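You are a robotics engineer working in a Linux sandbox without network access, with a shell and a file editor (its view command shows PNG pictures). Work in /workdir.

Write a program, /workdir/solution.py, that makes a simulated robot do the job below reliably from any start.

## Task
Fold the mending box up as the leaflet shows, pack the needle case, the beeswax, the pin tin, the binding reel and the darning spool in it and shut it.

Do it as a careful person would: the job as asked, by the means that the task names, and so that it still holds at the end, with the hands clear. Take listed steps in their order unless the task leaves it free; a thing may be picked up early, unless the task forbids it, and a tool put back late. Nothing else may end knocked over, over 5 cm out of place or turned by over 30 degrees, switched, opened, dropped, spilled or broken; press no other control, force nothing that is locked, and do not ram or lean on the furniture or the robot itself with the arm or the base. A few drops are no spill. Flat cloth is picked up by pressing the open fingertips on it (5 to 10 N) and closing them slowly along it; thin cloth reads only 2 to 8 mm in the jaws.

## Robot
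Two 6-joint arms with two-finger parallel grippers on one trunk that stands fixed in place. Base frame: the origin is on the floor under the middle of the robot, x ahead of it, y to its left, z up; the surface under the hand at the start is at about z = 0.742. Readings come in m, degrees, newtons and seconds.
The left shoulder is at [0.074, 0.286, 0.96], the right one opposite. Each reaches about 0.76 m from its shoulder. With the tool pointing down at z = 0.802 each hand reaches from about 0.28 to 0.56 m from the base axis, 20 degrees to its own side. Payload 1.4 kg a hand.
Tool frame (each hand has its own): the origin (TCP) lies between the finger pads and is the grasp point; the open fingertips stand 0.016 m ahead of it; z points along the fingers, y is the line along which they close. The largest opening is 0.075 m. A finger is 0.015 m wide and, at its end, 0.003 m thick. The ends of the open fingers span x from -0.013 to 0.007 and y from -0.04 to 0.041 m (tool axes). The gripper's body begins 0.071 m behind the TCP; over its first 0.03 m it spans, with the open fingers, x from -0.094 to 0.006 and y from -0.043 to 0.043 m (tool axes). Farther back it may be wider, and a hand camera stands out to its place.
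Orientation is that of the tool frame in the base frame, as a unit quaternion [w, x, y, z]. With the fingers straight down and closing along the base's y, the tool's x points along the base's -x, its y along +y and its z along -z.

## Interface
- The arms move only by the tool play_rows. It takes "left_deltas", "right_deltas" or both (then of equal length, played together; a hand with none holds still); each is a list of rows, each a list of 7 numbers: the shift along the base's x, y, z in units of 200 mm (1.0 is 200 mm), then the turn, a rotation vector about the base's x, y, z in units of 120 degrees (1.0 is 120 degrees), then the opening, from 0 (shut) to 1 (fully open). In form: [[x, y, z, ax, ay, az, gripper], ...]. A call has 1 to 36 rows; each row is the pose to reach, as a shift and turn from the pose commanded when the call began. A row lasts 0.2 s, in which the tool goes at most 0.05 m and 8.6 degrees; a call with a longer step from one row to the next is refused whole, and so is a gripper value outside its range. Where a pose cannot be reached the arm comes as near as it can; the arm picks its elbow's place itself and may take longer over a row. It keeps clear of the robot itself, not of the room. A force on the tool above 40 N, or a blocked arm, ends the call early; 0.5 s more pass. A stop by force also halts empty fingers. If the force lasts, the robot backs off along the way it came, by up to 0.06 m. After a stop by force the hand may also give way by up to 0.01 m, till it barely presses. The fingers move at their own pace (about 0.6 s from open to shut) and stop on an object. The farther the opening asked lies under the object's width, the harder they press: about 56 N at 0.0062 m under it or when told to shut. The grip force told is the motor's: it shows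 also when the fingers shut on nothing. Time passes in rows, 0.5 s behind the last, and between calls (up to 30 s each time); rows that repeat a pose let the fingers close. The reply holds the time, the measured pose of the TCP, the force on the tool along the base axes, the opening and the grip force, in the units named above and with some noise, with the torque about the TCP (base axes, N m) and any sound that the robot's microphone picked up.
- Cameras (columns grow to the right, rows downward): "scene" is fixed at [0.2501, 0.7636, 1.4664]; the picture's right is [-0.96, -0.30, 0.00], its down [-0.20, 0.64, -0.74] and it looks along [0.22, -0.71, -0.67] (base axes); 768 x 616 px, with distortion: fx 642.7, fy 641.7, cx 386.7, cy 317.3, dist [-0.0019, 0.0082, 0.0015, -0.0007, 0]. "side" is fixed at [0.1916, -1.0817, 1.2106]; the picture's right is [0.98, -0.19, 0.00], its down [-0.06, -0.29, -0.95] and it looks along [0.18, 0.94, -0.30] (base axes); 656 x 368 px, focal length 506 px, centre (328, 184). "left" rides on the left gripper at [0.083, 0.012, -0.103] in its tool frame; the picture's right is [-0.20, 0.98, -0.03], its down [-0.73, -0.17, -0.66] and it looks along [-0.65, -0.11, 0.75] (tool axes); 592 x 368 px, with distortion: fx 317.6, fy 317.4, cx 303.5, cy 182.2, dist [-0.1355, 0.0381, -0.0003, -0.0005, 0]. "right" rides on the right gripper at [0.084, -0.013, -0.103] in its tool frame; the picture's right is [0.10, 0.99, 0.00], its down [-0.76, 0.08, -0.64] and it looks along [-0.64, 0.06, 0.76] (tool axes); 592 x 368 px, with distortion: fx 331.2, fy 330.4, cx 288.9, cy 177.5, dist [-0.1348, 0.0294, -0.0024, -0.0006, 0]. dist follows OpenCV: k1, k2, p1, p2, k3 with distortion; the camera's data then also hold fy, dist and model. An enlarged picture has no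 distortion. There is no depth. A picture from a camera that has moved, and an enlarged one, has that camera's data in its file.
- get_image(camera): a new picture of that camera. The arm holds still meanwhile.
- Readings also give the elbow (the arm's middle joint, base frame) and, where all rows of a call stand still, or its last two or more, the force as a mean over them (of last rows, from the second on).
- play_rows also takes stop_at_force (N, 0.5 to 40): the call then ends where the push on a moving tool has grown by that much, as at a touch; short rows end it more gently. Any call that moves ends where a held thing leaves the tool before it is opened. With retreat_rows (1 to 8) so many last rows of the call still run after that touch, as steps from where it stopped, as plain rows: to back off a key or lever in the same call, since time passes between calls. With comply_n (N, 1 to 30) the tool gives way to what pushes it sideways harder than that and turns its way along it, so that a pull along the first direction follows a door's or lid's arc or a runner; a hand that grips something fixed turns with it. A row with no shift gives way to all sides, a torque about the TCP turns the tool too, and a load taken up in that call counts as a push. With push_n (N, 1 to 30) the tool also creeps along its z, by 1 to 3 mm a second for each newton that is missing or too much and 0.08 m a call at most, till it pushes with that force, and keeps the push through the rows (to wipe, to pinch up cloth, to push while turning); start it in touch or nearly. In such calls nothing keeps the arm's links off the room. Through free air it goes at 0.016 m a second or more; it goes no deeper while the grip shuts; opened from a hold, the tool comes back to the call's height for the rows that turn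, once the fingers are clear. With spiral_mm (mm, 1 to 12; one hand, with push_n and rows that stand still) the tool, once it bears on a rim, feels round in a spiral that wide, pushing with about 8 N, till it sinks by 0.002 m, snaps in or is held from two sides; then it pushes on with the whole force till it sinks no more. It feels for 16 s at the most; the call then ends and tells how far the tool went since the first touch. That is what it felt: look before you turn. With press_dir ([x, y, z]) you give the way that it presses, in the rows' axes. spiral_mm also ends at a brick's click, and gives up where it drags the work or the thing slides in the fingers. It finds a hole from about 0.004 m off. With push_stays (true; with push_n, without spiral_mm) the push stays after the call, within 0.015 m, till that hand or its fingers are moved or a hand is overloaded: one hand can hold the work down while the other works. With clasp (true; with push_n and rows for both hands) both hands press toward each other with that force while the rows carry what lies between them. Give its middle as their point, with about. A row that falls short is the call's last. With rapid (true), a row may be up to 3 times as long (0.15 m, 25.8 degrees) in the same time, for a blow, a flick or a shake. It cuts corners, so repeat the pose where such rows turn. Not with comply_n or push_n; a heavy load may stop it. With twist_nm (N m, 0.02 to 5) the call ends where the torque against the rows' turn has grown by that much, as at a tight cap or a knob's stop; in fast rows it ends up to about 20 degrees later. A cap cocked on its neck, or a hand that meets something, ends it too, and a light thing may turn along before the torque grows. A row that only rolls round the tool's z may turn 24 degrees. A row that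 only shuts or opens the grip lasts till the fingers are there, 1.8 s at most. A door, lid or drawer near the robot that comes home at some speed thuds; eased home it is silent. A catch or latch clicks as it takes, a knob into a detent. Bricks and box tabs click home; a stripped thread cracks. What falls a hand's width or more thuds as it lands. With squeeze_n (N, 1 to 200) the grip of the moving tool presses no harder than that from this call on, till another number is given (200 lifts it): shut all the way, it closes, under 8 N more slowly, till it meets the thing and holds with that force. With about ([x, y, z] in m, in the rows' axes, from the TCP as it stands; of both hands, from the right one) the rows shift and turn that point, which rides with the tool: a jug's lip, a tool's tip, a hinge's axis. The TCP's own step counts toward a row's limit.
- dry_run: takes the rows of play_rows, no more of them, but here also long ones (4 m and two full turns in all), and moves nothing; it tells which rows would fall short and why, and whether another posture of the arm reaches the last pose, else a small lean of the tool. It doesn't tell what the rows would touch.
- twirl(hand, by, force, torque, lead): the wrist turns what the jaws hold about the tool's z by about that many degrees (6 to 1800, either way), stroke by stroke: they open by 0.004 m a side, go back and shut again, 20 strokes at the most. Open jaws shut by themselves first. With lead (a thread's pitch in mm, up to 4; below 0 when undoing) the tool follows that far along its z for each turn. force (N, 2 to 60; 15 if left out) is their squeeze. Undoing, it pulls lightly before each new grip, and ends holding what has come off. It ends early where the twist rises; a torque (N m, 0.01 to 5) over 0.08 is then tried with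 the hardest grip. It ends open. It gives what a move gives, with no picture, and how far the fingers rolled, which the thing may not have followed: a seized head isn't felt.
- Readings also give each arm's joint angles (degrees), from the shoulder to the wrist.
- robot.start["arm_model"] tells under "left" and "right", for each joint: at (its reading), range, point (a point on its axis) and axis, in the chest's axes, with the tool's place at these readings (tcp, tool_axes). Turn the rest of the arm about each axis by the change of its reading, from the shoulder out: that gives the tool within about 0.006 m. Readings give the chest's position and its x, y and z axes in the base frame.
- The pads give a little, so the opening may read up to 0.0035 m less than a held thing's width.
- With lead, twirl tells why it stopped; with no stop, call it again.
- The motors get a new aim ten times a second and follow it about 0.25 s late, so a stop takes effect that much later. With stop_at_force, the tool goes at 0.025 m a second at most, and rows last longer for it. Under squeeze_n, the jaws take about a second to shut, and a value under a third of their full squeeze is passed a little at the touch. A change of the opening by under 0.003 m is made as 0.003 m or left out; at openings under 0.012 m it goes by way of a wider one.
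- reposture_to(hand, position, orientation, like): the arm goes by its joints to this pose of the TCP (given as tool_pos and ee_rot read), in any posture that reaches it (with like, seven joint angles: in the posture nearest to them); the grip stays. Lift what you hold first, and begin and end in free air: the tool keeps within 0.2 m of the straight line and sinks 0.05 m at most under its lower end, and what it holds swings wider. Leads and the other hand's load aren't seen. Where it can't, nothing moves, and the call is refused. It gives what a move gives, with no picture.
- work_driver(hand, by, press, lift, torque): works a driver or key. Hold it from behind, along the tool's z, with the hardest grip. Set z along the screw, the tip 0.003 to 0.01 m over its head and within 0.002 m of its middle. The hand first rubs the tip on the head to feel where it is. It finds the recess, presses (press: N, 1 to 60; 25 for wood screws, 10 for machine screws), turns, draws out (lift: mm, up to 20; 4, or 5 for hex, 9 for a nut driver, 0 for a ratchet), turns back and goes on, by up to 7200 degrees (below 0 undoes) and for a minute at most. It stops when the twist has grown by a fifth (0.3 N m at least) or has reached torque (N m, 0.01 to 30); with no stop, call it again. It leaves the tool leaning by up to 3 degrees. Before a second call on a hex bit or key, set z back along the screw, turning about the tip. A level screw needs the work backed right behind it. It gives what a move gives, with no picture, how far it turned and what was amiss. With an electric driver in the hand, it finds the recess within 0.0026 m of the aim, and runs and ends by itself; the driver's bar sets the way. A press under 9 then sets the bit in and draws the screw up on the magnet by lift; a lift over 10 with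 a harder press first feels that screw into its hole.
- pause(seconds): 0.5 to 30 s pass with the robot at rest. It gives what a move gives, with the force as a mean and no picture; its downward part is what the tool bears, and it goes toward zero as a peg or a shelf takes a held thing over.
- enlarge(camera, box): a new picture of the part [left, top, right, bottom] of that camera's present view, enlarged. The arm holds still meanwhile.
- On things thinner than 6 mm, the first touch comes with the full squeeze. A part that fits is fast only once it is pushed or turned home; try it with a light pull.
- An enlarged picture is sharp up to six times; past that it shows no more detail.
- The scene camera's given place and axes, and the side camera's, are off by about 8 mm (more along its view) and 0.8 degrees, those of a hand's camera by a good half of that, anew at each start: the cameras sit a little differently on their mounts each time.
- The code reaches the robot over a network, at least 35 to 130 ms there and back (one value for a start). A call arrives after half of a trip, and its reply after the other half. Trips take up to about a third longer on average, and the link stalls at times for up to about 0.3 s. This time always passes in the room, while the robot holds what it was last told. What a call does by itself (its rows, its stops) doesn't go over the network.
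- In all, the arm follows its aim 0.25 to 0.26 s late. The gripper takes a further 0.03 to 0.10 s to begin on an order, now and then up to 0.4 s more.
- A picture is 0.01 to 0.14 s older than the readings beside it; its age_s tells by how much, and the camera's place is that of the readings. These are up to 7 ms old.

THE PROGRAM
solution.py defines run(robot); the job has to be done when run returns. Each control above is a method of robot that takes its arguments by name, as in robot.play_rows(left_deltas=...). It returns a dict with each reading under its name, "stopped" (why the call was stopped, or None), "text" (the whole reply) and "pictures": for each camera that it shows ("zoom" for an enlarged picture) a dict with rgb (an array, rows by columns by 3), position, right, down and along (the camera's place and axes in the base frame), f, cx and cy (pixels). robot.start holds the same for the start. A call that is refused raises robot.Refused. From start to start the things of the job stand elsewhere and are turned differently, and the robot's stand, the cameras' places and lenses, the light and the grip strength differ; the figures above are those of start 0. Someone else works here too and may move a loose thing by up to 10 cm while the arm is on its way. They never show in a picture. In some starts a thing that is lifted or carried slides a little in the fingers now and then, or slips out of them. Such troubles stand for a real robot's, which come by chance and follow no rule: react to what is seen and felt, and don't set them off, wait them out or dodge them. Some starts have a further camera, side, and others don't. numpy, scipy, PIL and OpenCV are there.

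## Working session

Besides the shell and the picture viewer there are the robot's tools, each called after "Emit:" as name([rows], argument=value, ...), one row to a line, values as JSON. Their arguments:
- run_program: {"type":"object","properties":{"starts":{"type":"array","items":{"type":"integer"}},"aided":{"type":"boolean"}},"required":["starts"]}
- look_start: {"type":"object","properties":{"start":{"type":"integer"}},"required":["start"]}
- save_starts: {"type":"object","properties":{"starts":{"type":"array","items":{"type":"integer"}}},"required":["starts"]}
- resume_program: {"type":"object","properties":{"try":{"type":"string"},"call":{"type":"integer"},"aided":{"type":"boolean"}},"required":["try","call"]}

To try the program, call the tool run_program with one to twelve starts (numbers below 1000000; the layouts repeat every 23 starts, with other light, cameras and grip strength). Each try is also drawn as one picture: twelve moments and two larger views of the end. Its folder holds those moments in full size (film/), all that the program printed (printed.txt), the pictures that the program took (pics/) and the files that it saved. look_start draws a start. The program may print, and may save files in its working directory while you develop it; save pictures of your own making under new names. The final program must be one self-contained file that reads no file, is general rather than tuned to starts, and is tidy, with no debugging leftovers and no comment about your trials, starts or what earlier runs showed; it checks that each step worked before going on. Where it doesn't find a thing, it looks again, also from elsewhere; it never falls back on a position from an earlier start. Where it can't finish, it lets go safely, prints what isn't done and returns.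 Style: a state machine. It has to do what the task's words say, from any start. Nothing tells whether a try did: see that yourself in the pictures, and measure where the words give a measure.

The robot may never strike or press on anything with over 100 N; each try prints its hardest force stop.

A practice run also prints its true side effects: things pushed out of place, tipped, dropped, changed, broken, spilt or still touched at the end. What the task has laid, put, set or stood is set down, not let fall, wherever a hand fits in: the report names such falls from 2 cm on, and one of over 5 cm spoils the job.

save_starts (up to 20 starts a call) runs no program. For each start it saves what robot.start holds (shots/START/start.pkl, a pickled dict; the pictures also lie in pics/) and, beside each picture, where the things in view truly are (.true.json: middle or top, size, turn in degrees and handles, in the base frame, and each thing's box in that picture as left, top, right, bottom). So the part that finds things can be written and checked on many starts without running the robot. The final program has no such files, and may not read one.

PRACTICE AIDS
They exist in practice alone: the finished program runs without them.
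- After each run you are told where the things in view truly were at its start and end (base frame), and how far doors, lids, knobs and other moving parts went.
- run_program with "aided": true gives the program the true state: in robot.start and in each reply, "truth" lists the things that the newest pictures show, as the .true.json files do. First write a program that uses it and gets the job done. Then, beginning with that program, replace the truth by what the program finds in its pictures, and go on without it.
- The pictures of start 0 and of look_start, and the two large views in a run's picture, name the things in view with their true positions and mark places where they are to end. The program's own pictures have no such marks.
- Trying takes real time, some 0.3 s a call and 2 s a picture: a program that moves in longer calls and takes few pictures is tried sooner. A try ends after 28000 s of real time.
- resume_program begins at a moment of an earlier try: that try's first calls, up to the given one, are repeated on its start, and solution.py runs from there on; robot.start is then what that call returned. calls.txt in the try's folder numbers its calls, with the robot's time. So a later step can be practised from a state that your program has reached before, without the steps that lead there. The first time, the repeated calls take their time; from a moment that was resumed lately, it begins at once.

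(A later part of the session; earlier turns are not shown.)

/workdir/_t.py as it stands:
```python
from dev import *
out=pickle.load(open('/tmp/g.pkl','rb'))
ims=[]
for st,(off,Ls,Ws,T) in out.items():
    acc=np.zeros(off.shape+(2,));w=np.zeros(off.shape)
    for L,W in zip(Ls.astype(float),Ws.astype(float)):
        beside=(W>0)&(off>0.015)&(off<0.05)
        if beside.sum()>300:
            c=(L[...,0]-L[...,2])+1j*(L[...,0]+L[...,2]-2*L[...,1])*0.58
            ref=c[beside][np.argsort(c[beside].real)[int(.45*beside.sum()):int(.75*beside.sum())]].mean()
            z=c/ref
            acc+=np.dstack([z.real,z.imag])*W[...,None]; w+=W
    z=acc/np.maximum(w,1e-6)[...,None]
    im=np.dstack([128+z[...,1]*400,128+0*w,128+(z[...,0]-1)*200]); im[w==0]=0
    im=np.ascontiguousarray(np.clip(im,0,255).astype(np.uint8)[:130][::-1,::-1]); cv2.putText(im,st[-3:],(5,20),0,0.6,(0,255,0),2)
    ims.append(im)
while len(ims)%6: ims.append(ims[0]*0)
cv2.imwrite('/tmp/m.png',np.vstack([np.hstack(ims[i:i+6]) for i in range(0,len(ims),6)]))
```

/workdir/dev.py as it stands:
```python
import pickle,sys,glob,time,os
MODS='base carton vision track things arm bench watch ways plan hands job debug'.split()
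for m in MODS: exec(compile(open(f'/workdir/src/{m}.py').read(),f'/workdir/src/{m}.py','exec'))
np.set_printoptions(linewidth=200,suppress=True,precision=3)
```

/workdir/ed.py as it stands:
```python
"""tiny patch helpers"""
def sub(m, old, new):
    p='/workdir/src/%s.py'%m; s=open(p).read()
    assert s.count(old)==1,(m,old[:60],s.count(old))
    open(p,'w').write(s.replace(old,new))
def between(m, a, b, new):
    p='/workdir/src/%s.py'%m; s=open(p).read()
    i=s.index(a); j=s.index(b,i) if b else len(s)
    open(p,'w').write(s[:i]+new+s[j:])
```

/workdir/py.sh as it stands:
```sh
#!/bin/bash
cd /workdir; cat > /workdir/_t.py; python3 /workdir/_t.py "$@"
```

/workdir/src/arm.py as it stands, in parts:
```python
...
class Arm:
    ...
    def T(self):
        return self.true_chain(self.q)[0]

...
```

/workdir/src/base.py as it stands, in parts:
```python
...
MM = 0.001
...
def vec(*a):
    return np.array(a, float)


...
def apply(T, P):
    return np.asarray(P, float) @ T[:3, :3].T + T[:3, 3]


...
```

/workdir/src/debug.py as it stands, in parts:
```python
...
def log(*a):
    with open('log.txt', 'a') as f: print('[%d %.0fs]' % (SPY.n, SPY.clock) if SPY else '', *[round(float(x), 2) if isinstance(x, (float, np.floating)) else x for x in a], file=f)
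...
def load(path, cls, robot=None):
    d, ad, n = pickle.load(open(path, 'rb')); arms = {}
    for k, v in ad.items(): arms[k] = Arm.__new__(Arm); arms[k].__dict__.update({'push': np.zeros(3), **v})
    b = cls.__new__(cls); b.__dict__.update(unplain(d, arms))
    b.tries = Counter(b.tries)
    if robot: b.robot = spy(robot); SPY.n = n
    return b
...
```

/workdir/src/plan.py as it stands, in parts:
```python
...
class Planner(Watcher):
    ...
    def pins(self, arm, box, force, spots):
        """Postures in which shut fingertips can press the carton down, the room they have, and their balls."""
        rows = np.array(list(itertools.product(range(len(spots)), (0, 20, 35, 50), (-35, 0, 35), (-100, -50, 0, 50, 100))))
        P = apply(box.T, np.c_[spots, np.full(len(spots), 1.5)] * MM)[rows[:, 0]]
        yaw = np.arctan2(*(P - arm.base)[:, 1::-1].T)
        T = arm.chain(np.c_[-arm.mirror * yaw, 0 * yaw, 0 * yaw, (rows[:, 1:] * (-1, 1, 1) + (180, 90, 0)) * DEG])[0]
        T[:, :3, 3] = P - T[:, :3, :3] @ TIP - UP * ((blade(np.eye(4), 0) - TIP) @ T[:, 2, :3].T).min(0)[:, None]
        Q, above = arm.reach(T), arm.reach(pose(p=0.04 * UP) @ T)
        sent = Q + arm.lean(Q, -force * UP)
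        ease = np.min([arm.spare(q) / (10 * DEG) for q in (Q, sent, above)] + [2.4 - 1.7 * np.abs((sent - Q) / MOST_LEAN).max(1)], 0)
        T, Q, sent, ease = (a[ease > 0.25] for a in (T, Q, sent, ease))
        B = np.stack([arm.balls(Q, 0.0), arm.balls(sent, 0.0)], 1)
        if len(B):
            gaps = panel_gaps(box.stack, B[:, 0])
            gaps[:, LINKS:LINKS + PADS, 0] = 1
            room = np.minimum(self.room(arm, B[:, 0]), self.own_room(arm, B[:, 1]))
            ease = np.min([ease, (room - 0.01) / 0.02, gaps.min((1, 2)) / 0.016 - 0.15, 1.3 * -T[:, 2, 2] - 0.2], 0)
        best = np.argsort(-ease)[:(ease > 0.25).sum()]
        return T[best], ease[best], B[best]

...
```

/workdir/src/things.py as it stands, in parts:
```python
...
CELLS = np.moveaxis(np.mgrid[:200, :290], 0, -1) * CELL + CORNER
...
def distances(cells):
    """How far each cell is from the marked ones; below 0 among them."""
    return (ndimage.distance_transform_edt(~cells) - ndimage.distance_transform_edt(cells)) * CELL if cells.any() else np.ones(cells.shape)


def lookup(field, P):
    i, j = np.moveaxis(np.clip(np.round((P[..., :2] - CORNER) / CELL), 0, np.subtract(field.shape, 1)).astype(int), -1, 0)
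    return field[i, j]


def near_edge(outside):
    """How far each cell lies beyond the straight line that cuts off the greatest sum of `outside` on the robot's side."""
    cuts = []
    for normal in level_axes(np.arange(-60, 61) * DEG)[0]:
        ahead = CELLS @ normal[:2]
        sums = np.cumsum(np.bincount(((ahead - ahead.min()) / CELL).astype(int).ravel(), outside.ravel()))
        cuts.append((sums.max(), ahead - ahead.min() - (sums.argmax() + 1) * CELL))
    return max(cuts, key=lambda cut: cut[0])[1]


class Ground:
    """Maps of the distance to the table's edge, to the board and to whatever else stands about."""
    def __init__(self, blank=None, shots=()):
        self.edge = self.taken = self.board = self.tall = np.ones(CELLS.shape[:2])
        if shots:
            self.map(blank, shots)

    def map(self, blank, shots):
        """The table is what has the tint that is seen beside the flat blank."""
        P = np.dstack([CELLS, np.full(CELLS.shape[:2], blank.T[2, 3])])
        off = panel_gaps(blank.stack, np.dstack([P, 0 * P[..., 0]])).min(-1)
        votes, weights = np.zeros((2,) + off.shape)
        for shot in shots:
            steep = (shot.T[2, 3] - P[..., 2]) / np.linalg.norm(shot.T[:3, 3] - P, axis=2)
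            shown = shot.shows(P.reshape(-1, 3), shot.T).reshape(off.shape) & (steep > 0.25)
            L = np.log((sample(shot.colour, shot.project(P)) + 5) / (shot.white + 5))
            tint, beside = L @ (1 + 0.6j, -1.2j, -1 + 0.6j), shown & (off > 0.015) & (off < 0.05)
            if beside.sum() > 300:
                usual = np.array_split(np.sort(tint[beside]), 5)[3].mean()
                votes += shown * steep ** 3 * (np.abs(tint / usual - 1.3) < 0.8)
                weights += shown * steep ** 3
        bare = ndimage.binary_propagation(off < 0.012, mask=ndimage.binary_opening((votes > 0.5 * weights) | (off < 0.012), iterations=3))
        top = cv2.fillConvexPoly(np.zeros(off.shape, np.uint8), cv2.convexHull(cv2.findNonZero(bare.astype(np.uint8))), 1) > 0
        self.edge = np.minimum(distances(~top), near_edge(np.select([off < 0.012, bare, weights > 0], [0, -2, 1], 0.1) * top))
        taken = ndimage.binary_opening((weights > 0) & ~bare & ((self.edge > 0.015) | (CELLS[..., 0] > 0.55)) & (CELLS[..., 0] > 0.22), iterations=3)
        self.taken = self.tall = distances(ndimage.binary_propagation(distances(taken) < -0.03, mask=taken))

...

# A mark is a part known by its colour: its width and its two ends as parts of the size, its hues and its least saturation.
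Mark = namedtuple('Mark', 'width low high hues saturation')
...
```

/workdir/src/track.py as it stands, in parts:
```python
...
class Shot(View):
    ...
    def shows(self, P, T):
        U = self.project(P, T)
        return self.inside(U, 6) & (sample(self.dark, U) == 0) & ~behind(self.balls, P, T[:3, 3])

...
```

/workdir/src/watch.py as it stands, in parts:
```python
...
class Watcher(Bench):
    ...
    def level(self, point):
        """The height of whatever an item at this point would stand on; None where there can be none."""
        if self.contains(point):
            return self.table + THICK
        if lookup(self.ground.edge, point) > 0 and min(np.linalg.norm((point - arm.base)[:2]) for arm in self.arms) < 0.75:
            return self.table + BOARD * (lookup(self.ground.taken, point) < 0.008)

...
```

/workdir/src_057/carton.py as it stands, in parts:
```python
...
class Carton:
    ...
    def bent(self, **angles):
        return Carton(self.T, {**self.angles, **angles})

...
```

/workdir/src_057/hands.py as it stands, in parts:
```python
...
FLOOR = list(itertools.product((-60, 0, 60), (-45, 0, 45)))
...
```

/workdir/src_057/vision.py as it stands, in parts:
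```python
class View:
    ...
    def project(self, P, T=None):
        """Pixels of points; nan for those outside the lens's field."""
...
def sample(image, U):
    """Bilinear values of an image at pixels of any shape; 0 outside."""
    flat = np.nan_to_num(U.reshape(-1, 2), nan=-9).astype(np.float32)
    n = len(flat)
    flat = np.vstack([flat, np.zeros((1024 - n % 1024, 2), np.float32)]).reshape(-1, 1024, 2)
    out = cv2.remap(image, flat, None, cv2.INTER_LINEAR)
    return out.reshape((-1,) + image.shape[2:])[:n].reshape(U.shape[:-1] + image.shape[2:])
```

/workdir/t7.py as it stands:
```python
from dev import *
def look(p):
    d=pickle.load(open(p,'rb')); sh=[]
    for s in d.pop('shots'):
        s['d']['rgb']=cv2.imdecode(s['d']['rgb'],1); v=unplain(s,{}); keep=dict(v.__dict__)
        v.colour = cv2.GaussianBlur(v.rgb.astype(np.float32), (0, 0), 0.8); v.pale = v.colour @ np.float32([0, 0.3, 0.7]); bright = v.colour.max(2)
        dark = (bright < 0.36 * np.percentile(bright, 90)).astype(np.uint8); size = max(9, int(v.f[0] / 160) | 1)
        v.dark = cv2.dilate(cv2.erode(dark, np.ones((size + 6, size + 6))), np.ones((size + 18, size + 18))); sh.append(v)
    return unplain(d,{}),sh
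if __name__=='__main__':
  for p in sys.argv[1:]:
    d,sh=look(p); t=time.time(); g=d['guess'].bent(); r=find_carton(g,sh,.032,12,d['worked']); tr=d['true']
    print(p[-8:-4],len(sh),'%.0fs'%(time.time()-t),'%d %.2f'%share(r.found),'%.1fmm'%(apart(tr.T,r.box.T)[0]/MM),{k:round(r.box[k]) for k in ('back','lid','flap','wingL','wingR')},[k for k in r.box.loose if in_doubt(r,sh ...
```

View /tmp/m.png

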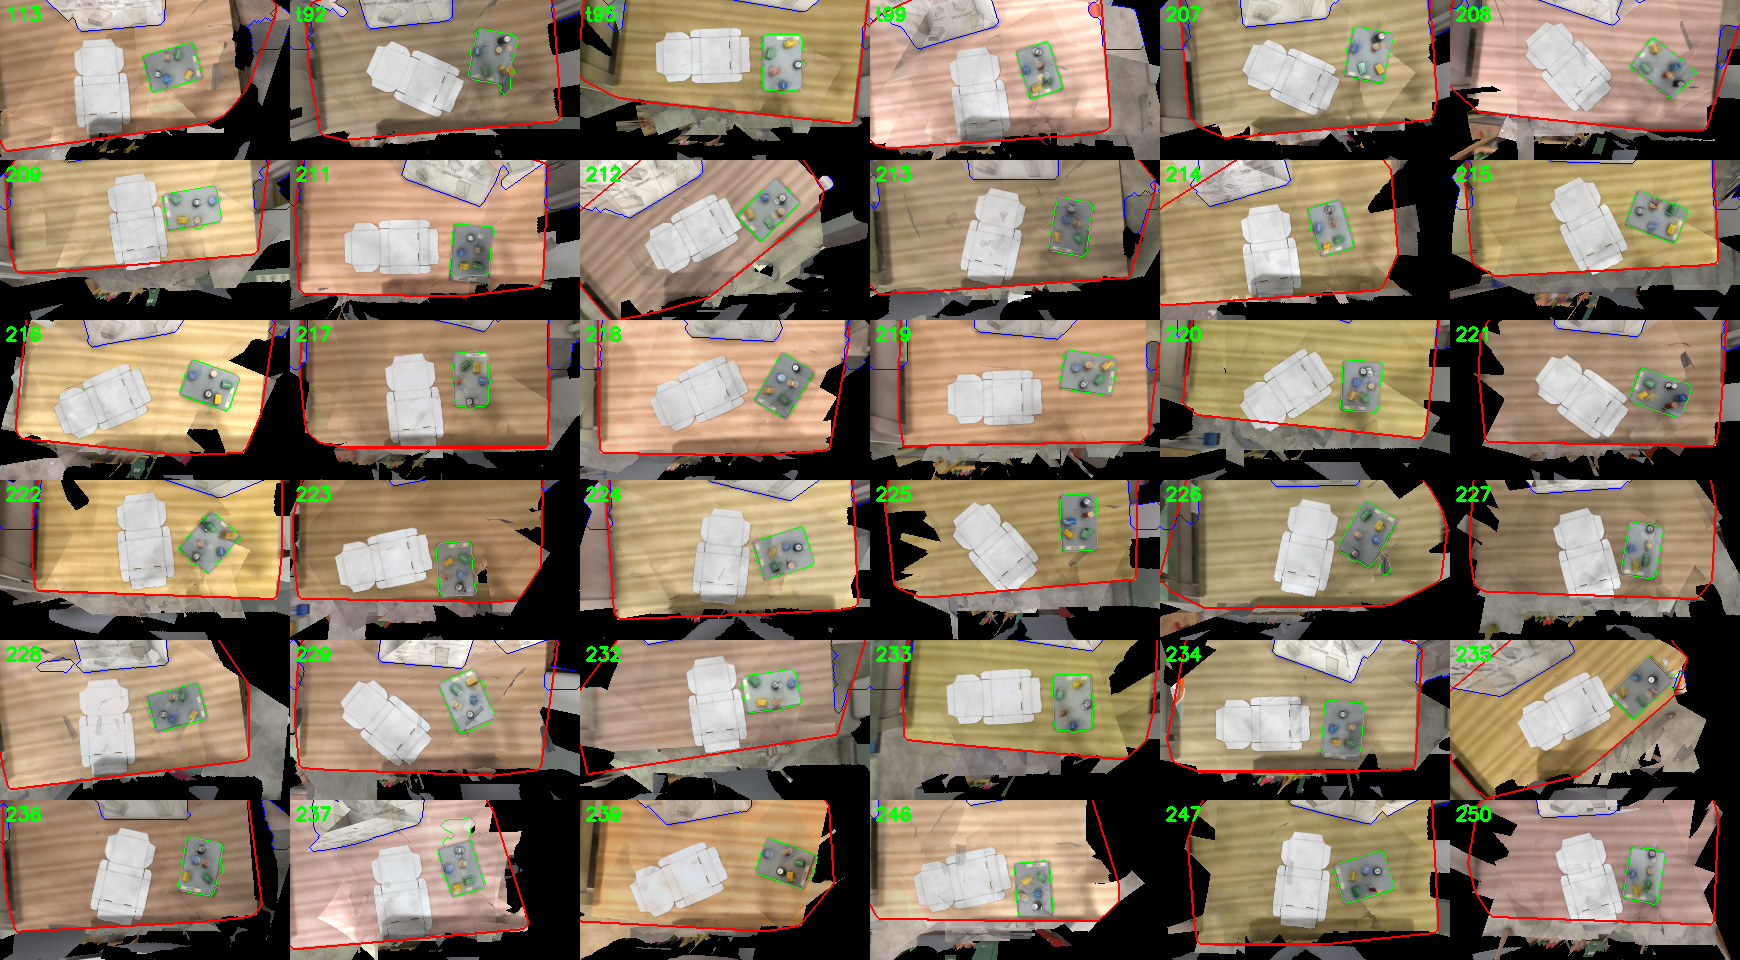

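```bash
cd /workdir && python3 - <<'EOF'
from ed import *
between('things','''        votes, weights = np.zeros''','''        bare = ndimage''','''        views = []
        for shot in shots:
            steep = (shot.T[2, 3] - P[..., 2]) / np.linalg.norm(shot.T[:3, 3] - P, axis=2)
            shown = shot.shows(P.reshape(-1, 3), shot.T).reshape(off.shape) & (steep > 0.25)
            L = np.log((sample(shot.colour, shot.project(P)) + 5) / (shot.white + 5))
            tint, beside = L @ (1 + 0.6j, -1.2j, -1 + 0.6j), shown & (off > 0.015) & (off < 0.05)
            if beside.sum() > 300:
                views.append((shown * steep ** 3, tint, np.array_split(np.sort(tint[beside]), 5)[3].mean()))
        views = [view for view in views if abs(view[2]) > 0.6 * np.median([abs(usual) for *_, usual in views])]
        votes = sum(weight * (np.abs(tint / usual - 1.3) < 0.8) for weight, tint, usual in views)
        weights = sum(view[0] for view in views)
''')
EOF
python3 t16.py 057 > /tmp/o.txt; cat /tmp/o.txt; cat src/ways.py | sed -n 1,140p
```

```text
057_start228 [0.31, 0.26, 0.25, 0.28, 0.35] floor 0.142
057_start229 [0.4, 0.34, 0.37, 0.34, 0.29] floor 0.133
057_start232 [0.32, 0.21, 0.28, 0.28, 0.2] floor 0.134
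057_start233 [0.3, 0.35, 0.15, 0.25, 0.21] floor 0.194
057_start234 [0.15, 0.15, 0.21, 0.22, 0.28] floor 0.18
057_start235 [0.08, 0.17, 0.19, 0.12, 0.08] floor 0.206
057_start236 [0.21, 0.23, 0.3, 0.27, 0.25] floor 0.126
057_start237 [0.22, 0.24, 0.3, 0.23, 0.22] floor 0.116
057_start239 [0.16, 0.18, 0.33, 0.23, 0.23] floor 0.182
057_start246 [0.21, 0.2, 0.14, 0.08, 0.12] floor 0.143
057_start247 [0.25, 0.32, 0.34, 0.3, 0.26] floor 0.205
057_start250 [0.18, 0.16, 0.24, 0.33, 0.25] floor 0.073


# ---------------------------------------------------------------------------------------------
# Ways to work the carton. Each gives the hand's stations for one choice of grip and posture.
# ---------------------------------------------------------------------------------------------

Station = namedtuple('Station', 'phase T gap box touch push', defaults=((), np.zeros(3)))
BLADE = np.array([(x, y, 16 - back) for back in np.arange(0.3, 50) for x in (5.5, 0, -6.5 - 0.7 * back) for y in (0, 3 + back / 7)]) * MM


def choices(**values):
    return [dict(zip(values, row)) for row in itertools.product(*values.values())]


def hand_of(name):
    return 1 if name.endswith('R') else -1


def blade(T, gap, fingers=(1, -1)):
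    """Points on the edges of the fingers."""
    return apply(T, np.vstack([(BLADE + (0, gap / 2, 0)) * (1, finger, 1) for finger in fingers]))


def touching(T, points, box, panel):
    """The tool moved square to a panel till the first of its points meets the outer face, and that spot of the panel."""
    local = apply(inv(box.frame[panel]), points)
    local = local[within(PANELS[panel]['outline'], local)]
    spot = local[local[:, 2].argmax()]
    return shifted(T, box.along(0, 0, -THICK / 2 - spot[2], panel)), spot / MM


def gripping(box, panel, spot, inward, skew, flip):
    """Tool pose that holds a panel by its faces, with the fingertips at this spot."""
    z = rot(UP * skew * DEG) @ vec(*inward, 0)
    return tip_at(box.frame[panel][:3, :3] @ np.column_stack([flip * np.cross(UP, z), flip * UP, z]), box.at(*spot, 0, panel))


def rocked(box, crease, angle):
    """The whole carton tipped over the front or back edge of its floor."""
    return box.placed(box.T @ turn_about(PANELS[crease]['hinge'], PANELS[crease]['axis'], -angle * DEG))


def ear_lift(box, ear, flip, follow):
    """One finger bears on the end of a flat ear and takes it up by friction."""
    end, inward = (-130, box.along(0, 1)) if ear.startswith('ear') else (124, box.along(0, -1))
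    gap, x = 0.03, hand_of(ear) * (110 if end < 0 else 113)
    R = aimed(-UP + 0.14 * inward, flip * box.along(1, 0))
    pad = TIP - vec(0, gap / 2, 0) * np.sign(R[:, 1] @ inward)

    def at(state, ahead, up=0.0):
        turn = state.frame[ear][:3, :3] @ box.T[:3, :3].T
        turned = rot(rotvec(turn) * follow) @ R
        return pose(turned, state.at(x, end, -1.1, ear) + turn @ inward * ahead + UP * up - turned @ pad), gap, state

    flat = box.bent(**{ear: 0})
    near = NAMES
    way = [Station('over', *at(flat, -0.005, 0.03)), Station('near', *at(flat, -0.005, 0.009)),
           Station('meet', *at(flat, -0.005), near), Station('meet', *at(flat, 0), near, -4 * UP),
           Station('meet', *at(flat, 0.001), near, 3.5 * inward - 4 * UP)]
    for angle in (10, 22, 36, 52, 68):
        state = box.bent(**{ear: angle})
        way.append(Station('lift', *at(state, 0.001), [ear], 3.5 * state.along(0, -np.sign(end), 0, ear)))
    away = shifted(way[-1].T, 0.02 * UP - 0.01 * inward)
    return way + [Station('leave', away, gap, box.bent(**{ear: 32})), Station('leave', shifted(away, 0.02 * UP), gap, box.bent(**{ear: 32}))], 0


def straddling(box, panel, T, spot, gap, run):
    """Stations that bring the open fingers round a panel and shut them, and by how much they rub it on the way."""
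    T = tip_at(T[:3, :3], box.at(*spot, 0, panel))
    normal = box.along(0, 0, 1, panel)
    inward = unit(T[:3, 2] - normal * (normal @ T[:3, 2]))
    T = shifted(T, 0.009 * (T[:3, 2] - inward))
    T = shifted(T, UP * max(0, box.T[2, 3] - 0.5 * MM - blade(T, gap)[:, 2].min()))
    rub = 0
    for finger in (1, -1):
        local = apply(inv(box.frame[panel]), blade(T, gap, [finger]))
        rub = (THICK / 2 - local[within(PANELS[panel]['outline'], local), 2] * np.sign(finger * T[:3, 1] @ normal)).max(initial=rub)
    near = shifted(T, 2 * MM * UP - run * inward)
    return [Station('over', backed(near, 0.025), gap, box), Station('near', near, gap, box),
            Station('meet', T, gap, box, [panel]), Station('grip', T, 0.0, box, [panel])], rub


def releasing(station, run):
    return [station._replace(phase='open', gap=0.024), station._replace(phase='leave', gap=0.024, T=backed(station.T, run))]


def side_fold(box, ear, twist, skew, flip, angle, backward=0):
    """Take a raised ear by its faces, and with it swing the side wall up to this angle. Past upright the ear is bent back."""
    side, m = PANELS[ear]['parent'], hand_of(ear)
    end = -1 if ear.startswith('ear') else 1
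    spot = (m * 115, end * 104 - 2)

    def held(phase, wall, bend):
        state = box.bent(**{side: wall, ear: bend})
        return Station(phase, gripping(state, ear, spot, (-m, 0), m * end * skew, flip), 0.0, state, [ear, side])

    start, rest = box[side] + twist, resting(angle) + 5
    way, rub = straddling(box, ear, held('bend', start, box[ear]).T, spot, 0.026, 0.03)
    way += [held('bend', wall, np.interp(wall, (85, 112, 128), (box[ear], 2, -backward))) for wall in np.linspace(start, angle, 7)]
    way += [held('ease', wall, np.interp(wall, (95, 128), (box[ear] if angle <= 90 else 5, -backward))) for wall in np.linspace(angle, rest, 4)[1:]]
    return way + releasing(way[-1], 0.05), rub / 0.005 + abs(skew - 10) / 200 + twist / 300


def leaning(box, tilt, bearing, roll):
    return box.T[:3, :3] @ rot(tilt * DEG * level_axes(bearing * DEG)[0]) @ aimed(-UP, level_axes(roll * DEG)[0])


def bearing_on(R, gap, fingers, box, panel, edge, depth):
    """Tool pose in which the fingers bear on a wall's outer face this far in from its edge, or with their flank on that edge."""
    F, axis = box.frame[panel], PANELS[panel]['axis']
    inward, z = np.cross(axis, UP), R[:, 2] @ F[:3, :3]
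    slope = rot(axis * max(0, math.atan2(-z[2], z @ inward)))
    inward, ahead, edge = F[:3, :3] @ slope @ inward, F[:3, :3] @ slope @ UP, box.at(*edge, -1.5, panel)
    P = blade(pose(R), gap, fingers)
    start = P[(P @ (R[:, 2] + ahead / 3)).argmax()]
    P = P[(start - P) @ inward < depth] - start
    return pose(R, edge + depth * inward - start - (P @ ahead).max() * ahead)


def ear_fold(box, ear, tilt, bearing, roll, follow, angle):
    """Shut fingertips sweep a standing ear round, well past square."""
    end, R = -1 if ear.startswith('ear') else 1, leaning(box, tilt, bearing, roll)
    way, cost = [], 0
    for bend in np.linspace(min(box[ear], 20), angle, 6):
        state = box.bent(**{ear: bend})
        T = tip_at(R @ rot(-UP * hand_of(ear) * end * follow * bend * DEG), state.at(hand_of(ear) * 111, end * 113, 0, ear))
        met, spot = touching(T, blade(T, 0), state, ear)
        cost = max(cost, (apart(met, T)[0] / 0.014) ** 2, (110 - abs(spot[1])) / 20)
        way.append(Station('bend', met, 0.0, state, [ear], state.along(0, 0, 1.5, ear)))
    clear = shifted(way[0].T, way[0].box.along(0, 0, -0.012, ear))
    eased = [station._replace(phase='ease', push=np.zeros(3)) for station in way[-2:1:-1]]
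    return [Station('over', shifted(clear, 0.045 * UP), 0.0, box), Station('near', clear, 0.0, box)] + way + eased + [
        eased[-1]._replace(phase='leave', T=backed(eased[-1].T, 0.055))], cost


def rocking(box, crease, side, along, skew, flip, angle):
    """Hold a side wall and tip the tray onto its front or back wall, which the table folds."""
    m, end = hand_of(side), -1 if crease == 'front' else 1
    spot = (m * 109, end * along)
```

View /tmp/m.png

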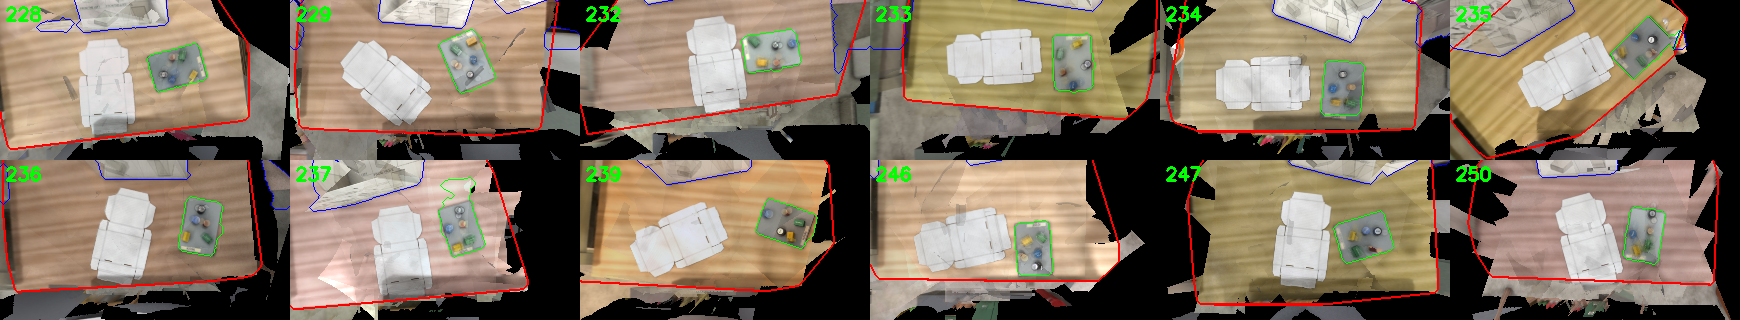

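```bash
cd /workdir && ./py.sh <<'EOF'
from dev import *
out=pickle.load(open('/tmp/g.pkl','rb'))
off,Ls,Ws,T=out['057_start232']
for L,W in zip(Ls.astype(float),Ws.astype(float)):
    beside=(W>0)&(off>0.015)&(off<0.05)
    tint=L @ (1 + 0.6j, -1.2j, -1 + 0.6j)
    if beside.sum()>300:
        u=np.array_split(np.sort(tint[beside]), 5)[3].mean()
        print(beside.sum(),np.round(u,2),[ (np.round(lookup(tint,vec(*p))/u,2) if lookup(W,vec(*p))>0 else None) for p in ((.22,.35),(.2,.1),(.4,.4))])
EOF
```

```text
402 (0.32+0.01j) [None, None, None]
1013 (0.37+0.01j) [None, None, np.complex128(0.84-0.03j)]
562 (0.33+0.01j) [None, None, None]
696 (0.37-0j) [None, None, None]
555 (0.35+0j) [None, None, None]
993 (0.37+0j) [None, np.complex128(0.47-0.23j), None]
449 (0.14-0.07j) [np.complex128(0.82-0.01j), np.complex128(1.01+0.05j), None]
921 (0.33+0j) [None, None, None]
1022 (0.32+0.01j) [None, None, None]
474 (0.32+0.01j) [None, None, None]
927 (0.29+0.02j) [None, None, None]
1077 (0.25+0.02j) [np.complex128(0.47-0.27j), None, None]
1221 (0.27+0.03j) [None, None, None]
1132 (0.26+0.03j) [None, None, None]
753 (0.23+0.02j) [None, np.complex128(0.52-0.32j), None]
493 (0.18-0j) [np.complex128(0.48-0.25j), None, None]
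1471 (0.27+0.03j) [np.complex128(0.42-0.28j), None, np.complex128(0.95+0.02j)]
1099 (0.26+0.03j) [None, None, None]
744 (0.26+0.03j) [None, np.complex128(0.46-0.26j), np.complex128(0.79+0.04j)]
743 (0.27+0.02j) [None, None, None]
1273 (0.27+0.02j) [None, None, None]
930 (0.34-0j) [None, None, np.complex128(0.89+0.04j)]
1434 (0.33+0j) [None, np.complex128(0.31-0.19j), None]
1275 (0.29+0.02j) [None, None, None]
1858 (0.3+0j) [None, None, np.complex128(0.96-0.02j)]
```

```bash
cd /workdir && python3 - <<'EOF'
from ed import *
between('things','''                views.append((shown''','''        bare = ndimage''','''                usual = np.array_split(np.sort(tint[beside]), 5)[3].mean()
                views.append((shown * steep ** 3, tint / usual, abs(usual)))
        views = [(weight, tint) for weight, tint, depth in views if depth > 0.6 * np.median([view[2] for view in views])]
        votes = sum(weight * (tint.real - np.abs(tint.imag) > 0.45) * (tint.real < 2.2) for weight, tint in views)
        weights = sum(weight for weight, _ in views)
''')
EOF
python3 t16.py > /tmp/o.txt; awk '{printf "%s %s; ",$1,$8}' /tmp/o.txt
```

```text
044_start113 0.144; 044_start92 0.174; 044_start95 0.199; 044_start99 0.12; 052_start207 0.172; 052_start208 0.157; 052_start209 0.099; 052_start211 0.179; 052_start212 0.209; 052_start213 0.129; 052_start214 0.11; 052_start215 0.105; 056_start216 0.176; 056_start217 0.115; 056_start218 0.245; 056_start219 0.172; 056_start220 0.129; 056_start221 0.127; 056_start222 0.153; 056_start223 0.139; 056_start224 0.179; 056_start225 0.098; 056_start226 0.175; 056_start227 0.073; 057_start228 0.142; 057_start229 0.133; 057_start232 0.096; 057_start233 0.194; 057_start234 0.18; 057_start235 0.206; 057_start236 0.125; 057_start237 0.111; 057_start239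 0.234; 057_start246 0.143; 057_start247 0.205; 057_start250 0.073; 
```

View /tmp/m.png

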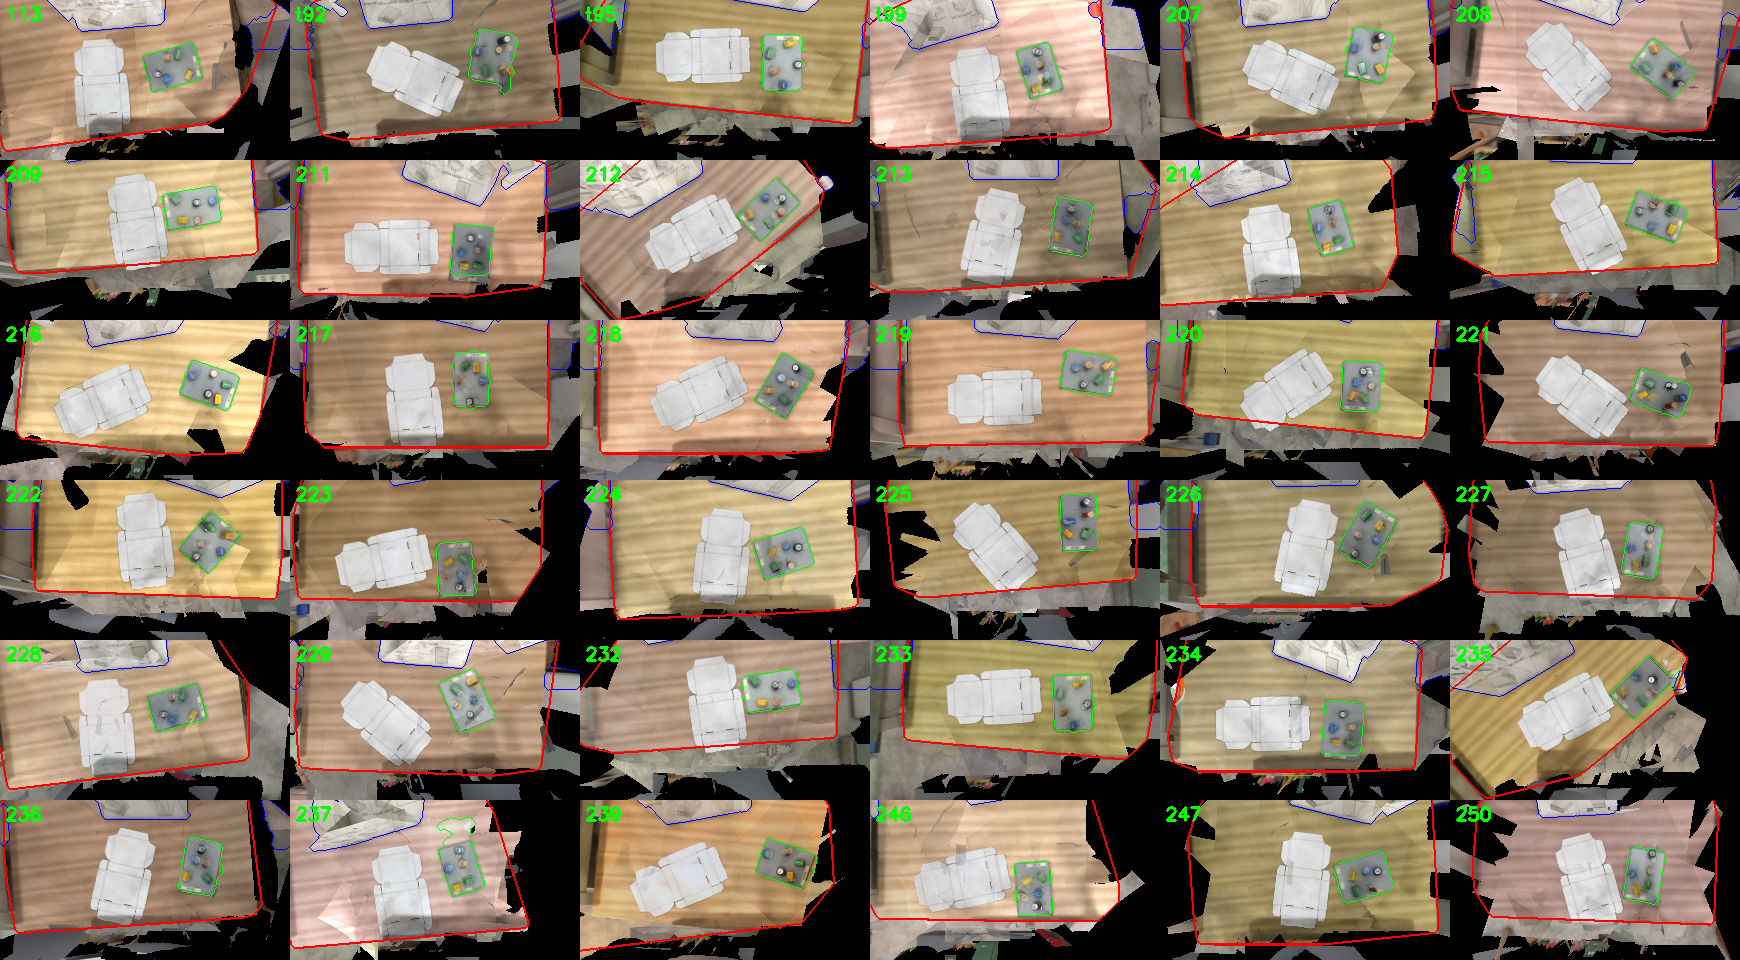

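```bash
cd /workdir && python3 - <<'EOF'
from ed import *
between('things','''                usual = np.array_split''','''        taken = ndimage.binary_opening(''','''                usual = np.array_split(np.sort(tint[beside]), 5)[3].mean()
                tint /= usual
                views.append((shown * steep ** 3, (tint.real - np.abs(tint.imag)) * (tint.real < 2.2), abs(usual)))
        weights, likeness, depths = map(np.array, zip(*views))
        weights[depths < 0.6 * np.median(depths)] = 0
        seen, (alike, same) = weights.any(0), [(weights * np.where(likeness > least, 1, -1)).sum(0) > 0 for least in (0.45, 0.62)]
        bare = ndimage.binary_propagation(off < 0.012, mask=ndimage.binary_opening(alike | (off < 0.012), iterations=3))
        top = cv2.fillConvexPoly(np.zeros(off.shape, np.uint8), cv2.convexHull(cv2.findNonZero(bare.astype(np.uint8))), 1) > 0
        self.edge = np.minimum(distances(~top), near_edge(np.select([off < 0.012, same, seen], [0, -2, 1], 0.1) * top))
''')
sub('things','(weights > 0) & ~bare','seen & ~bare')
EOF
python3 t16.py > /tmp/o.txt; awk '{printf "%s %s; ",$1,$8}' /tmp/o.txt; grep -- - /tmp/o.txt
./py.sh <<'EOF'
from t7 import *
# first map: fixed camera only
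for p in sorted(glob.glob('runs/05[267]*/ground.pkl')):
    d,sh=look(p); box=d['box'].bent(); g=Ground(box,sh[-1:])
    print(p[5:17],min(round(float(lookup(g.edge,i.T[:3,3])),2) for i in d['items'].values()), lookup(g.edge,apply(box.T,np.c_[FLOOR,np.zeros(9)]*MM)).min().round(3),end='; ')
EOF
```

```text
044_start113 0.145; 044_start92 0.174; 044_start95 0.194; 044_start99 0.117; 052_start207 0.172; 052_start208 0.157; 052_start209 0.099; 052_start211 0.179; 052_start212 0.209; 052_start213 0.129; 052_start214 0.11; 052_start215 0.1; 056_start216 0.177; 056_start217 0.11; 056_start218 0.245; 056_start219 0.172; 056_start220 0.129; 056_start221 0.127; 056_start222 0.153; 056_start223 0.139; 056_start224 0.175; 056_start225 0.098; 056_start226 0.172; 056_start227 0.073; 057_start228 0.142; 057_start229 0.133; 057_start232 0.096; 057_start233 0.194; 057_start234 0.18; 057_start235 0.203; 057_start236 0.126; 057_start237 0.111; 057_start239 0.177; 057_start246 0.142; 057_start247 0.205; 057_start250 0.073; 052_start207 0.25 0.105; 052_start208 0.22 0.157; 052_start209 0.19 0.096; 052_start211 0.11 0.165; 052_start212 0.1 0.214; 052_start213 0.21 0.121; 052_start214 0.09 0.11; 052_start215 0.18 0.096; 056_start216 0.17 0.171; 056_start217 0.23 0.11; 056_start218 0.13 0.223; 056_start219 0.26 0.172; 056_start220 0.16 0.129; 056_start221 0.19 0.127; 056_start222 0.2 0.153; 056_start223 -0.06 0.142; 056_start224 0.2 0.138; 056_start225 0.25 0.098; 056_start226 0.08 0.157; 056_start227 0.15 0.073; 057_start228 0.24 0.142; 057_start229 0.28 0.135; 057_start232 0.19 0.096; 057_start233 0.12 0.189; 057_start234 -0.05 0.135; 057_start235 0.07 0.213; 057_start236 0.21 0.121; 057_start237 0.08 0.111; 057_start239 0.08 0.175; 057_start246 0.08 0.145; 057_start247 0.22 0.175; 057_start250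 0.15 0.068; 
```

```bash
cd /workdir && python3 - <<'EOF'
from ed import *
sub('things','''        self.edge = self.taken = self.board = self.tall = np.ones(CELLS.shape[:2])''','''        self.hull = self.foreign = self.edge = self.taken = self.board = self.tall = np.ones(CELLS.shape[:2])''')
between('things','''        self.edge = np.minimum(distances(~top)''','''# A mark is''','''        self.hull, self.foreign = distances(~top), np.select([off < 0.012, same, seen], [0, -2, 1], 0.1) * top
        taken = ndimage.binary_opening(seen & ~bare & ((self.hull > 0.015) | (CELLS[..., 0] > 0.55)) & (CELLS[..., 0] > 0.22), iterations=3)
        self.taken = distances(ndimage.binary_propagation(distances(taken) < -0.03, mask=taken))

    def mark_board(self, items):
        """What the items stand on is the board, which is low and lies on the table."""
        far = cdist(CELLS.reshape(-1, 2), [(9, 9)] + [item.T[:2, 3] for item in items]).min(1).reshape(self.taken.shape)
        board = ndimage.binary_propagation(far < 0.035, mask=(self.taken < 0) & (self.hull > 0.015) & (far < 0.2))
        ahead = near_edge(np.where(board, -2, self.foreign))
        self.edge, self.board, self.tall = np.minimum(self.hull, ahead), distances(board), distances((self.taken < 0) & ~board & (ahead > 0.015))


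''')
sub('things','''def near_edge(outside):
    """How far each cell lies beyond the straight line that cuts off the greatest sum of `outside` on the robot's side."""''','''def near_edge(foreign):
    """How far each cell lies beyond the straight line that leaves most of what is foreign to the table on the robot's side."""''')
sub('things','outside.ravel()','foreign.ravel()')
sub('watch','lookup(self.ground.edge, point) > 0','lookup(self.ground.hull, point) > 0')
sub('plan','''ease = np.min([ease, (room - 0.01) / 0.02, gaps.min((1, 2)) / 0.016 - 0.15, 1.3 * -T[:, 2, 2] - 0.2], 0)''','''inside = lookup(self.ground.edge, T[:, :3, 3])
            ease = np.min([ease, (np.minimum(room, inside - 0.01) - 0.01) / 0.02, gaps.min((1, 2)) / 0.016 - 0.15, 1.3 * -T[:, 2, 2] - 0.2], 0)''')
EOF
cat dry.py mock.py; grep -n "def stowed" -A12 src/ways.py; grep -n "def picking" -A48 src/ways.py
```

```text
from dev import *
import dev,tempfile
exec(open('/workdir/mock.py').read(),dev.__dict__)
class Dry(Job):
    def prepare(s):
        import json
        sh=Shot(s.robot.start['pictures']['scene'],balls=s.all_balls()); tr=json.load(open('/workdir/shots/%d/pics/000_scene.true.json'%s.n)); 
        T={}
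        for f in glob.glob('/workdir/shots/%d/pics/*.true.json'%s.n):
            j=json.load(open(f)); T.update({t['name']:t for t in (j if isinstance(j,list) else next(v for v in j.values() if isinstance(v,list)))})
        s.box=Carton(true_pose(T['mending box'])); s.table=s.box.T[2,3]-THICK/2
        sh.slack=np.repeat((.8*DEG,.02),3); sh.T=sh.swing_onto(s.box,3); sh.T=fit(s.box,[sh]).poses[0]; sh.white=sh.card_colour(s.box)
        s.ground=Ground(s.box,[sh]); s.items={k:Item(k,pose(true_pose(T[k])[:3,:3],(*T[k]['centre'][:2],s.table+BOARD))) for k in KINDS}
        s.ground.mark_board(s.items.values()); s.mind(); s.park(*s.arms); s.ready=True
    def glance(s,*a): pass
    def perform(s,plan): s.last=plan; super().perform(plan)
    def survey(s,*w):
        s.park(*s.arms); p=getattr(s,'last',None); s.last=None
        if not p or not w: return
        f=p.step.script
        if f is ear_fold: s.box=s.box.bent(**{w[0]:89})
        if f is side_fold: s.box=s.box.bent(**{w[0]:43 if p.option['angle']<100 else 86})
        if f is rocking: s.box=s.box.bent(**{w[0]:27 if w[0]=='front' else 37 if p.option['angle']>85 else 31})
        if f is edge_fold: s.box=s.box.bent(**{w[0]:50 if p.option['angle']<120 else 88})
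        if f is carrying and w: s.box=s.box.bent(**{w[0]:87})
        if f is seating: s.clicks=2
        if f is rolling: s.clicks=2*(s.n%2); s.box=s.box.bent(top=81,inner=98)
    def seek_items(s,n): s.park(*s.arms); return []
    def spot_items(s,n,sh,t=()): return []
    def views_of(s,*a): return []
_save=dev.save
def sv(b,n):
    l=b.__dict__.pop('last',None); _save(b,n); b.last=None
dev.save=sv; dev.check_box=lambda *a:None
dev.find_carton=lambda b,*a:Fit(b,[],[dict(good=np.zeros(1),index=np.zeros(1))],{})
for n in map(int,sys.argv[1:] if __name__=="__main__" else []):
    os.makedirs('/tmp/dry/%d'%n,exist_ok=True); os.chdir('/tmp/dry/%d'%n); os.system('rm -f log.txt')
    m=dev.Mock(pickle.load(open('/workdir/shots/%d/start.pkl'%n,'rb'))); m.Refused=KeyboardInterrupt
    b=Dry(spy(m)); b.n=n; m.adopt(b); t=time.time(); b.run()
    L=open('log.txt').read(); print('#',n,'cpu %.0f sim %.0f'%(time.time()-t,m.state['clock']),'moves',L.count('] place'),'min merit',sorted(float(l.split()[-1]) for l in L.splitlines() if '==' in l)[:3],flush=True)
# kinematic mock robot; exec'd after dev
class Mock:
    Refused = Exception
    def __init__(s, start):
        s.start = start; s.state = {k: v for k, v in start.items() if k != 'pictures'}; s.state.update(stopped=None, text=''); s.rows = 0; s.bench = None
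        s.cmd = {}
        for side in ('left', 'right'):
            w, x, y, z = start[side + '_ee_rot']; s.cmd[side] = pose(Rot.from_quat([x, y, z, w]).as_matrix(), start[side + '_tool_pos'])
    def adopt(s, b):
        s.bench = b
        for a in b.arms: s.cmd[a.side] = a.command.copy(); s.show(a.side, a.reading)
    def show(s, side, T):
        x, y, z, w = Rot.from_matrix(T[:3, :3]).as_quat(); s.state[side + '_ee_rot'] = [w, x, y, z]; s.state[side + '_tool_pos'] = T[:3, 3].tolist()
    def play_rows(s, **kw):
        s.sq = kw.get('squeeze_n', s.__dict__.get('sq'))
        for side in ('left', 'right'):
            rows = kw.get(side + '_deltas')
            if rows:
                assert 1 <= len(rows) <= 36 and np.isfinite(rows).all()
                r = np.array(rows[-1]); T = s.cmd[side]
                s.cmd[side] = T = pose(rot(r[3:6] * 120 * DEG) @ T[:3, :3], T[:3, 3] + r[:3] * 0.2)
                if s.bench: a = getattr(s.bench, side); T = a.chain(a.goal)[0]
                s.show(side, T); s.state[side + '_grip_width'] = max(r[6] * OPEN, {14: 0.03, 6: 0.037}.get(s.__dict__.get('sq'), 0.0085)); n = len(rows)
        s.state['clock'] += 0.2 * n + 0.6
        return dict(s.state)
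    def pause(s, seconds): s.state['clock'] += seconds; return dict(s.state)
    def get_image(s, camera): return dict(s.state, pictures=s.start['pictures'])
    def enlarge(s, camera, box): return dict(s.state, pictures={'zoom': s.start['pictures'][camera]})
336:def stowed(box, item):
337-    """Whether an item stands on the carton's floor, out of the way of the wings and the flap."""
338-    return (np.abs(apply(inv(box.T), item.balls[:, :3])[:, :2] - (0, 4 * MM)) < (0.08, 0.064)).all()
339-
340-
341-def stowing(box, item, yaw, tilt, slot, turn, others):
342-    item = item.placed(box.T @ pose(rot(UP * turn * DEG), vec(*slot, 1.5) * MM))
343-    way = round_item(box, item, yaw, tilt, item.size[int(yaw % 180 == 0)] + 8 * MM)
344-    cost = abs(tilt) / 300 + 0.1 * (turn % 180 != 0 and not item.round)
345-    return way + [way[0]._replace(phase='leave')], cost + crowding(np.vstack([item.balls, finger_balls(way[-1])]), others)
346-
347-
348-def resting(angle):
330:def picking(box, item, yaw, tilt, play, others):
331-    way = round_item(box, item, yaw, tilt, item.size[int(yaw % 180 == 0)] + play * MM)
332-    cost = (18 - play) / 30 + abs(tilt) / 300 + 0.15 * (yaw % 180 != 0 and not item.round)
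333-    return way + [way[0]._replace(phase='lift', gap=0.0)], cost + crowding(finger_balls(way[-1]), others) / 2
334-
335-
336-def stowed(box, item):
337-    """Whether an item stands on the carton's floor, out of the way of the wings and the flap."""
338-    return (np.abs(apply(inv(box.T), item.balls[:, :3])[:, :2] - (0, 4 * MM)) < (0.08, 0.064)).all()
339-
340-
341-def stowing(box, item, yaw, tilt, slot, turn, others):
342-    item = item.placed(box.T @ pose(rot(UP * turn * DEG), vec(*slot, 1.5) * MM))
343-    way = round_item(box, item, yaw, tilt, item.size[int(yaw % 180 == 0)] + 8 * MM)
344-    cost = abs(tilt) / 300 + 0.1 * (turn % 180 != 0 and not item.round)
345-    return way + [way[0]._replace(phase='leave')], cost + crowding(np.vstack([item.balls, finger_balls(way[-1])]), others)
346-
347-
348-def resting(angle):
349-    """The angle that a crease springs back to after it was bent this far."""
350-    return np.interp(angle, (15, 47, 87, 108, 137, 170), (0, 19, 43, 55, 76, 111))
```

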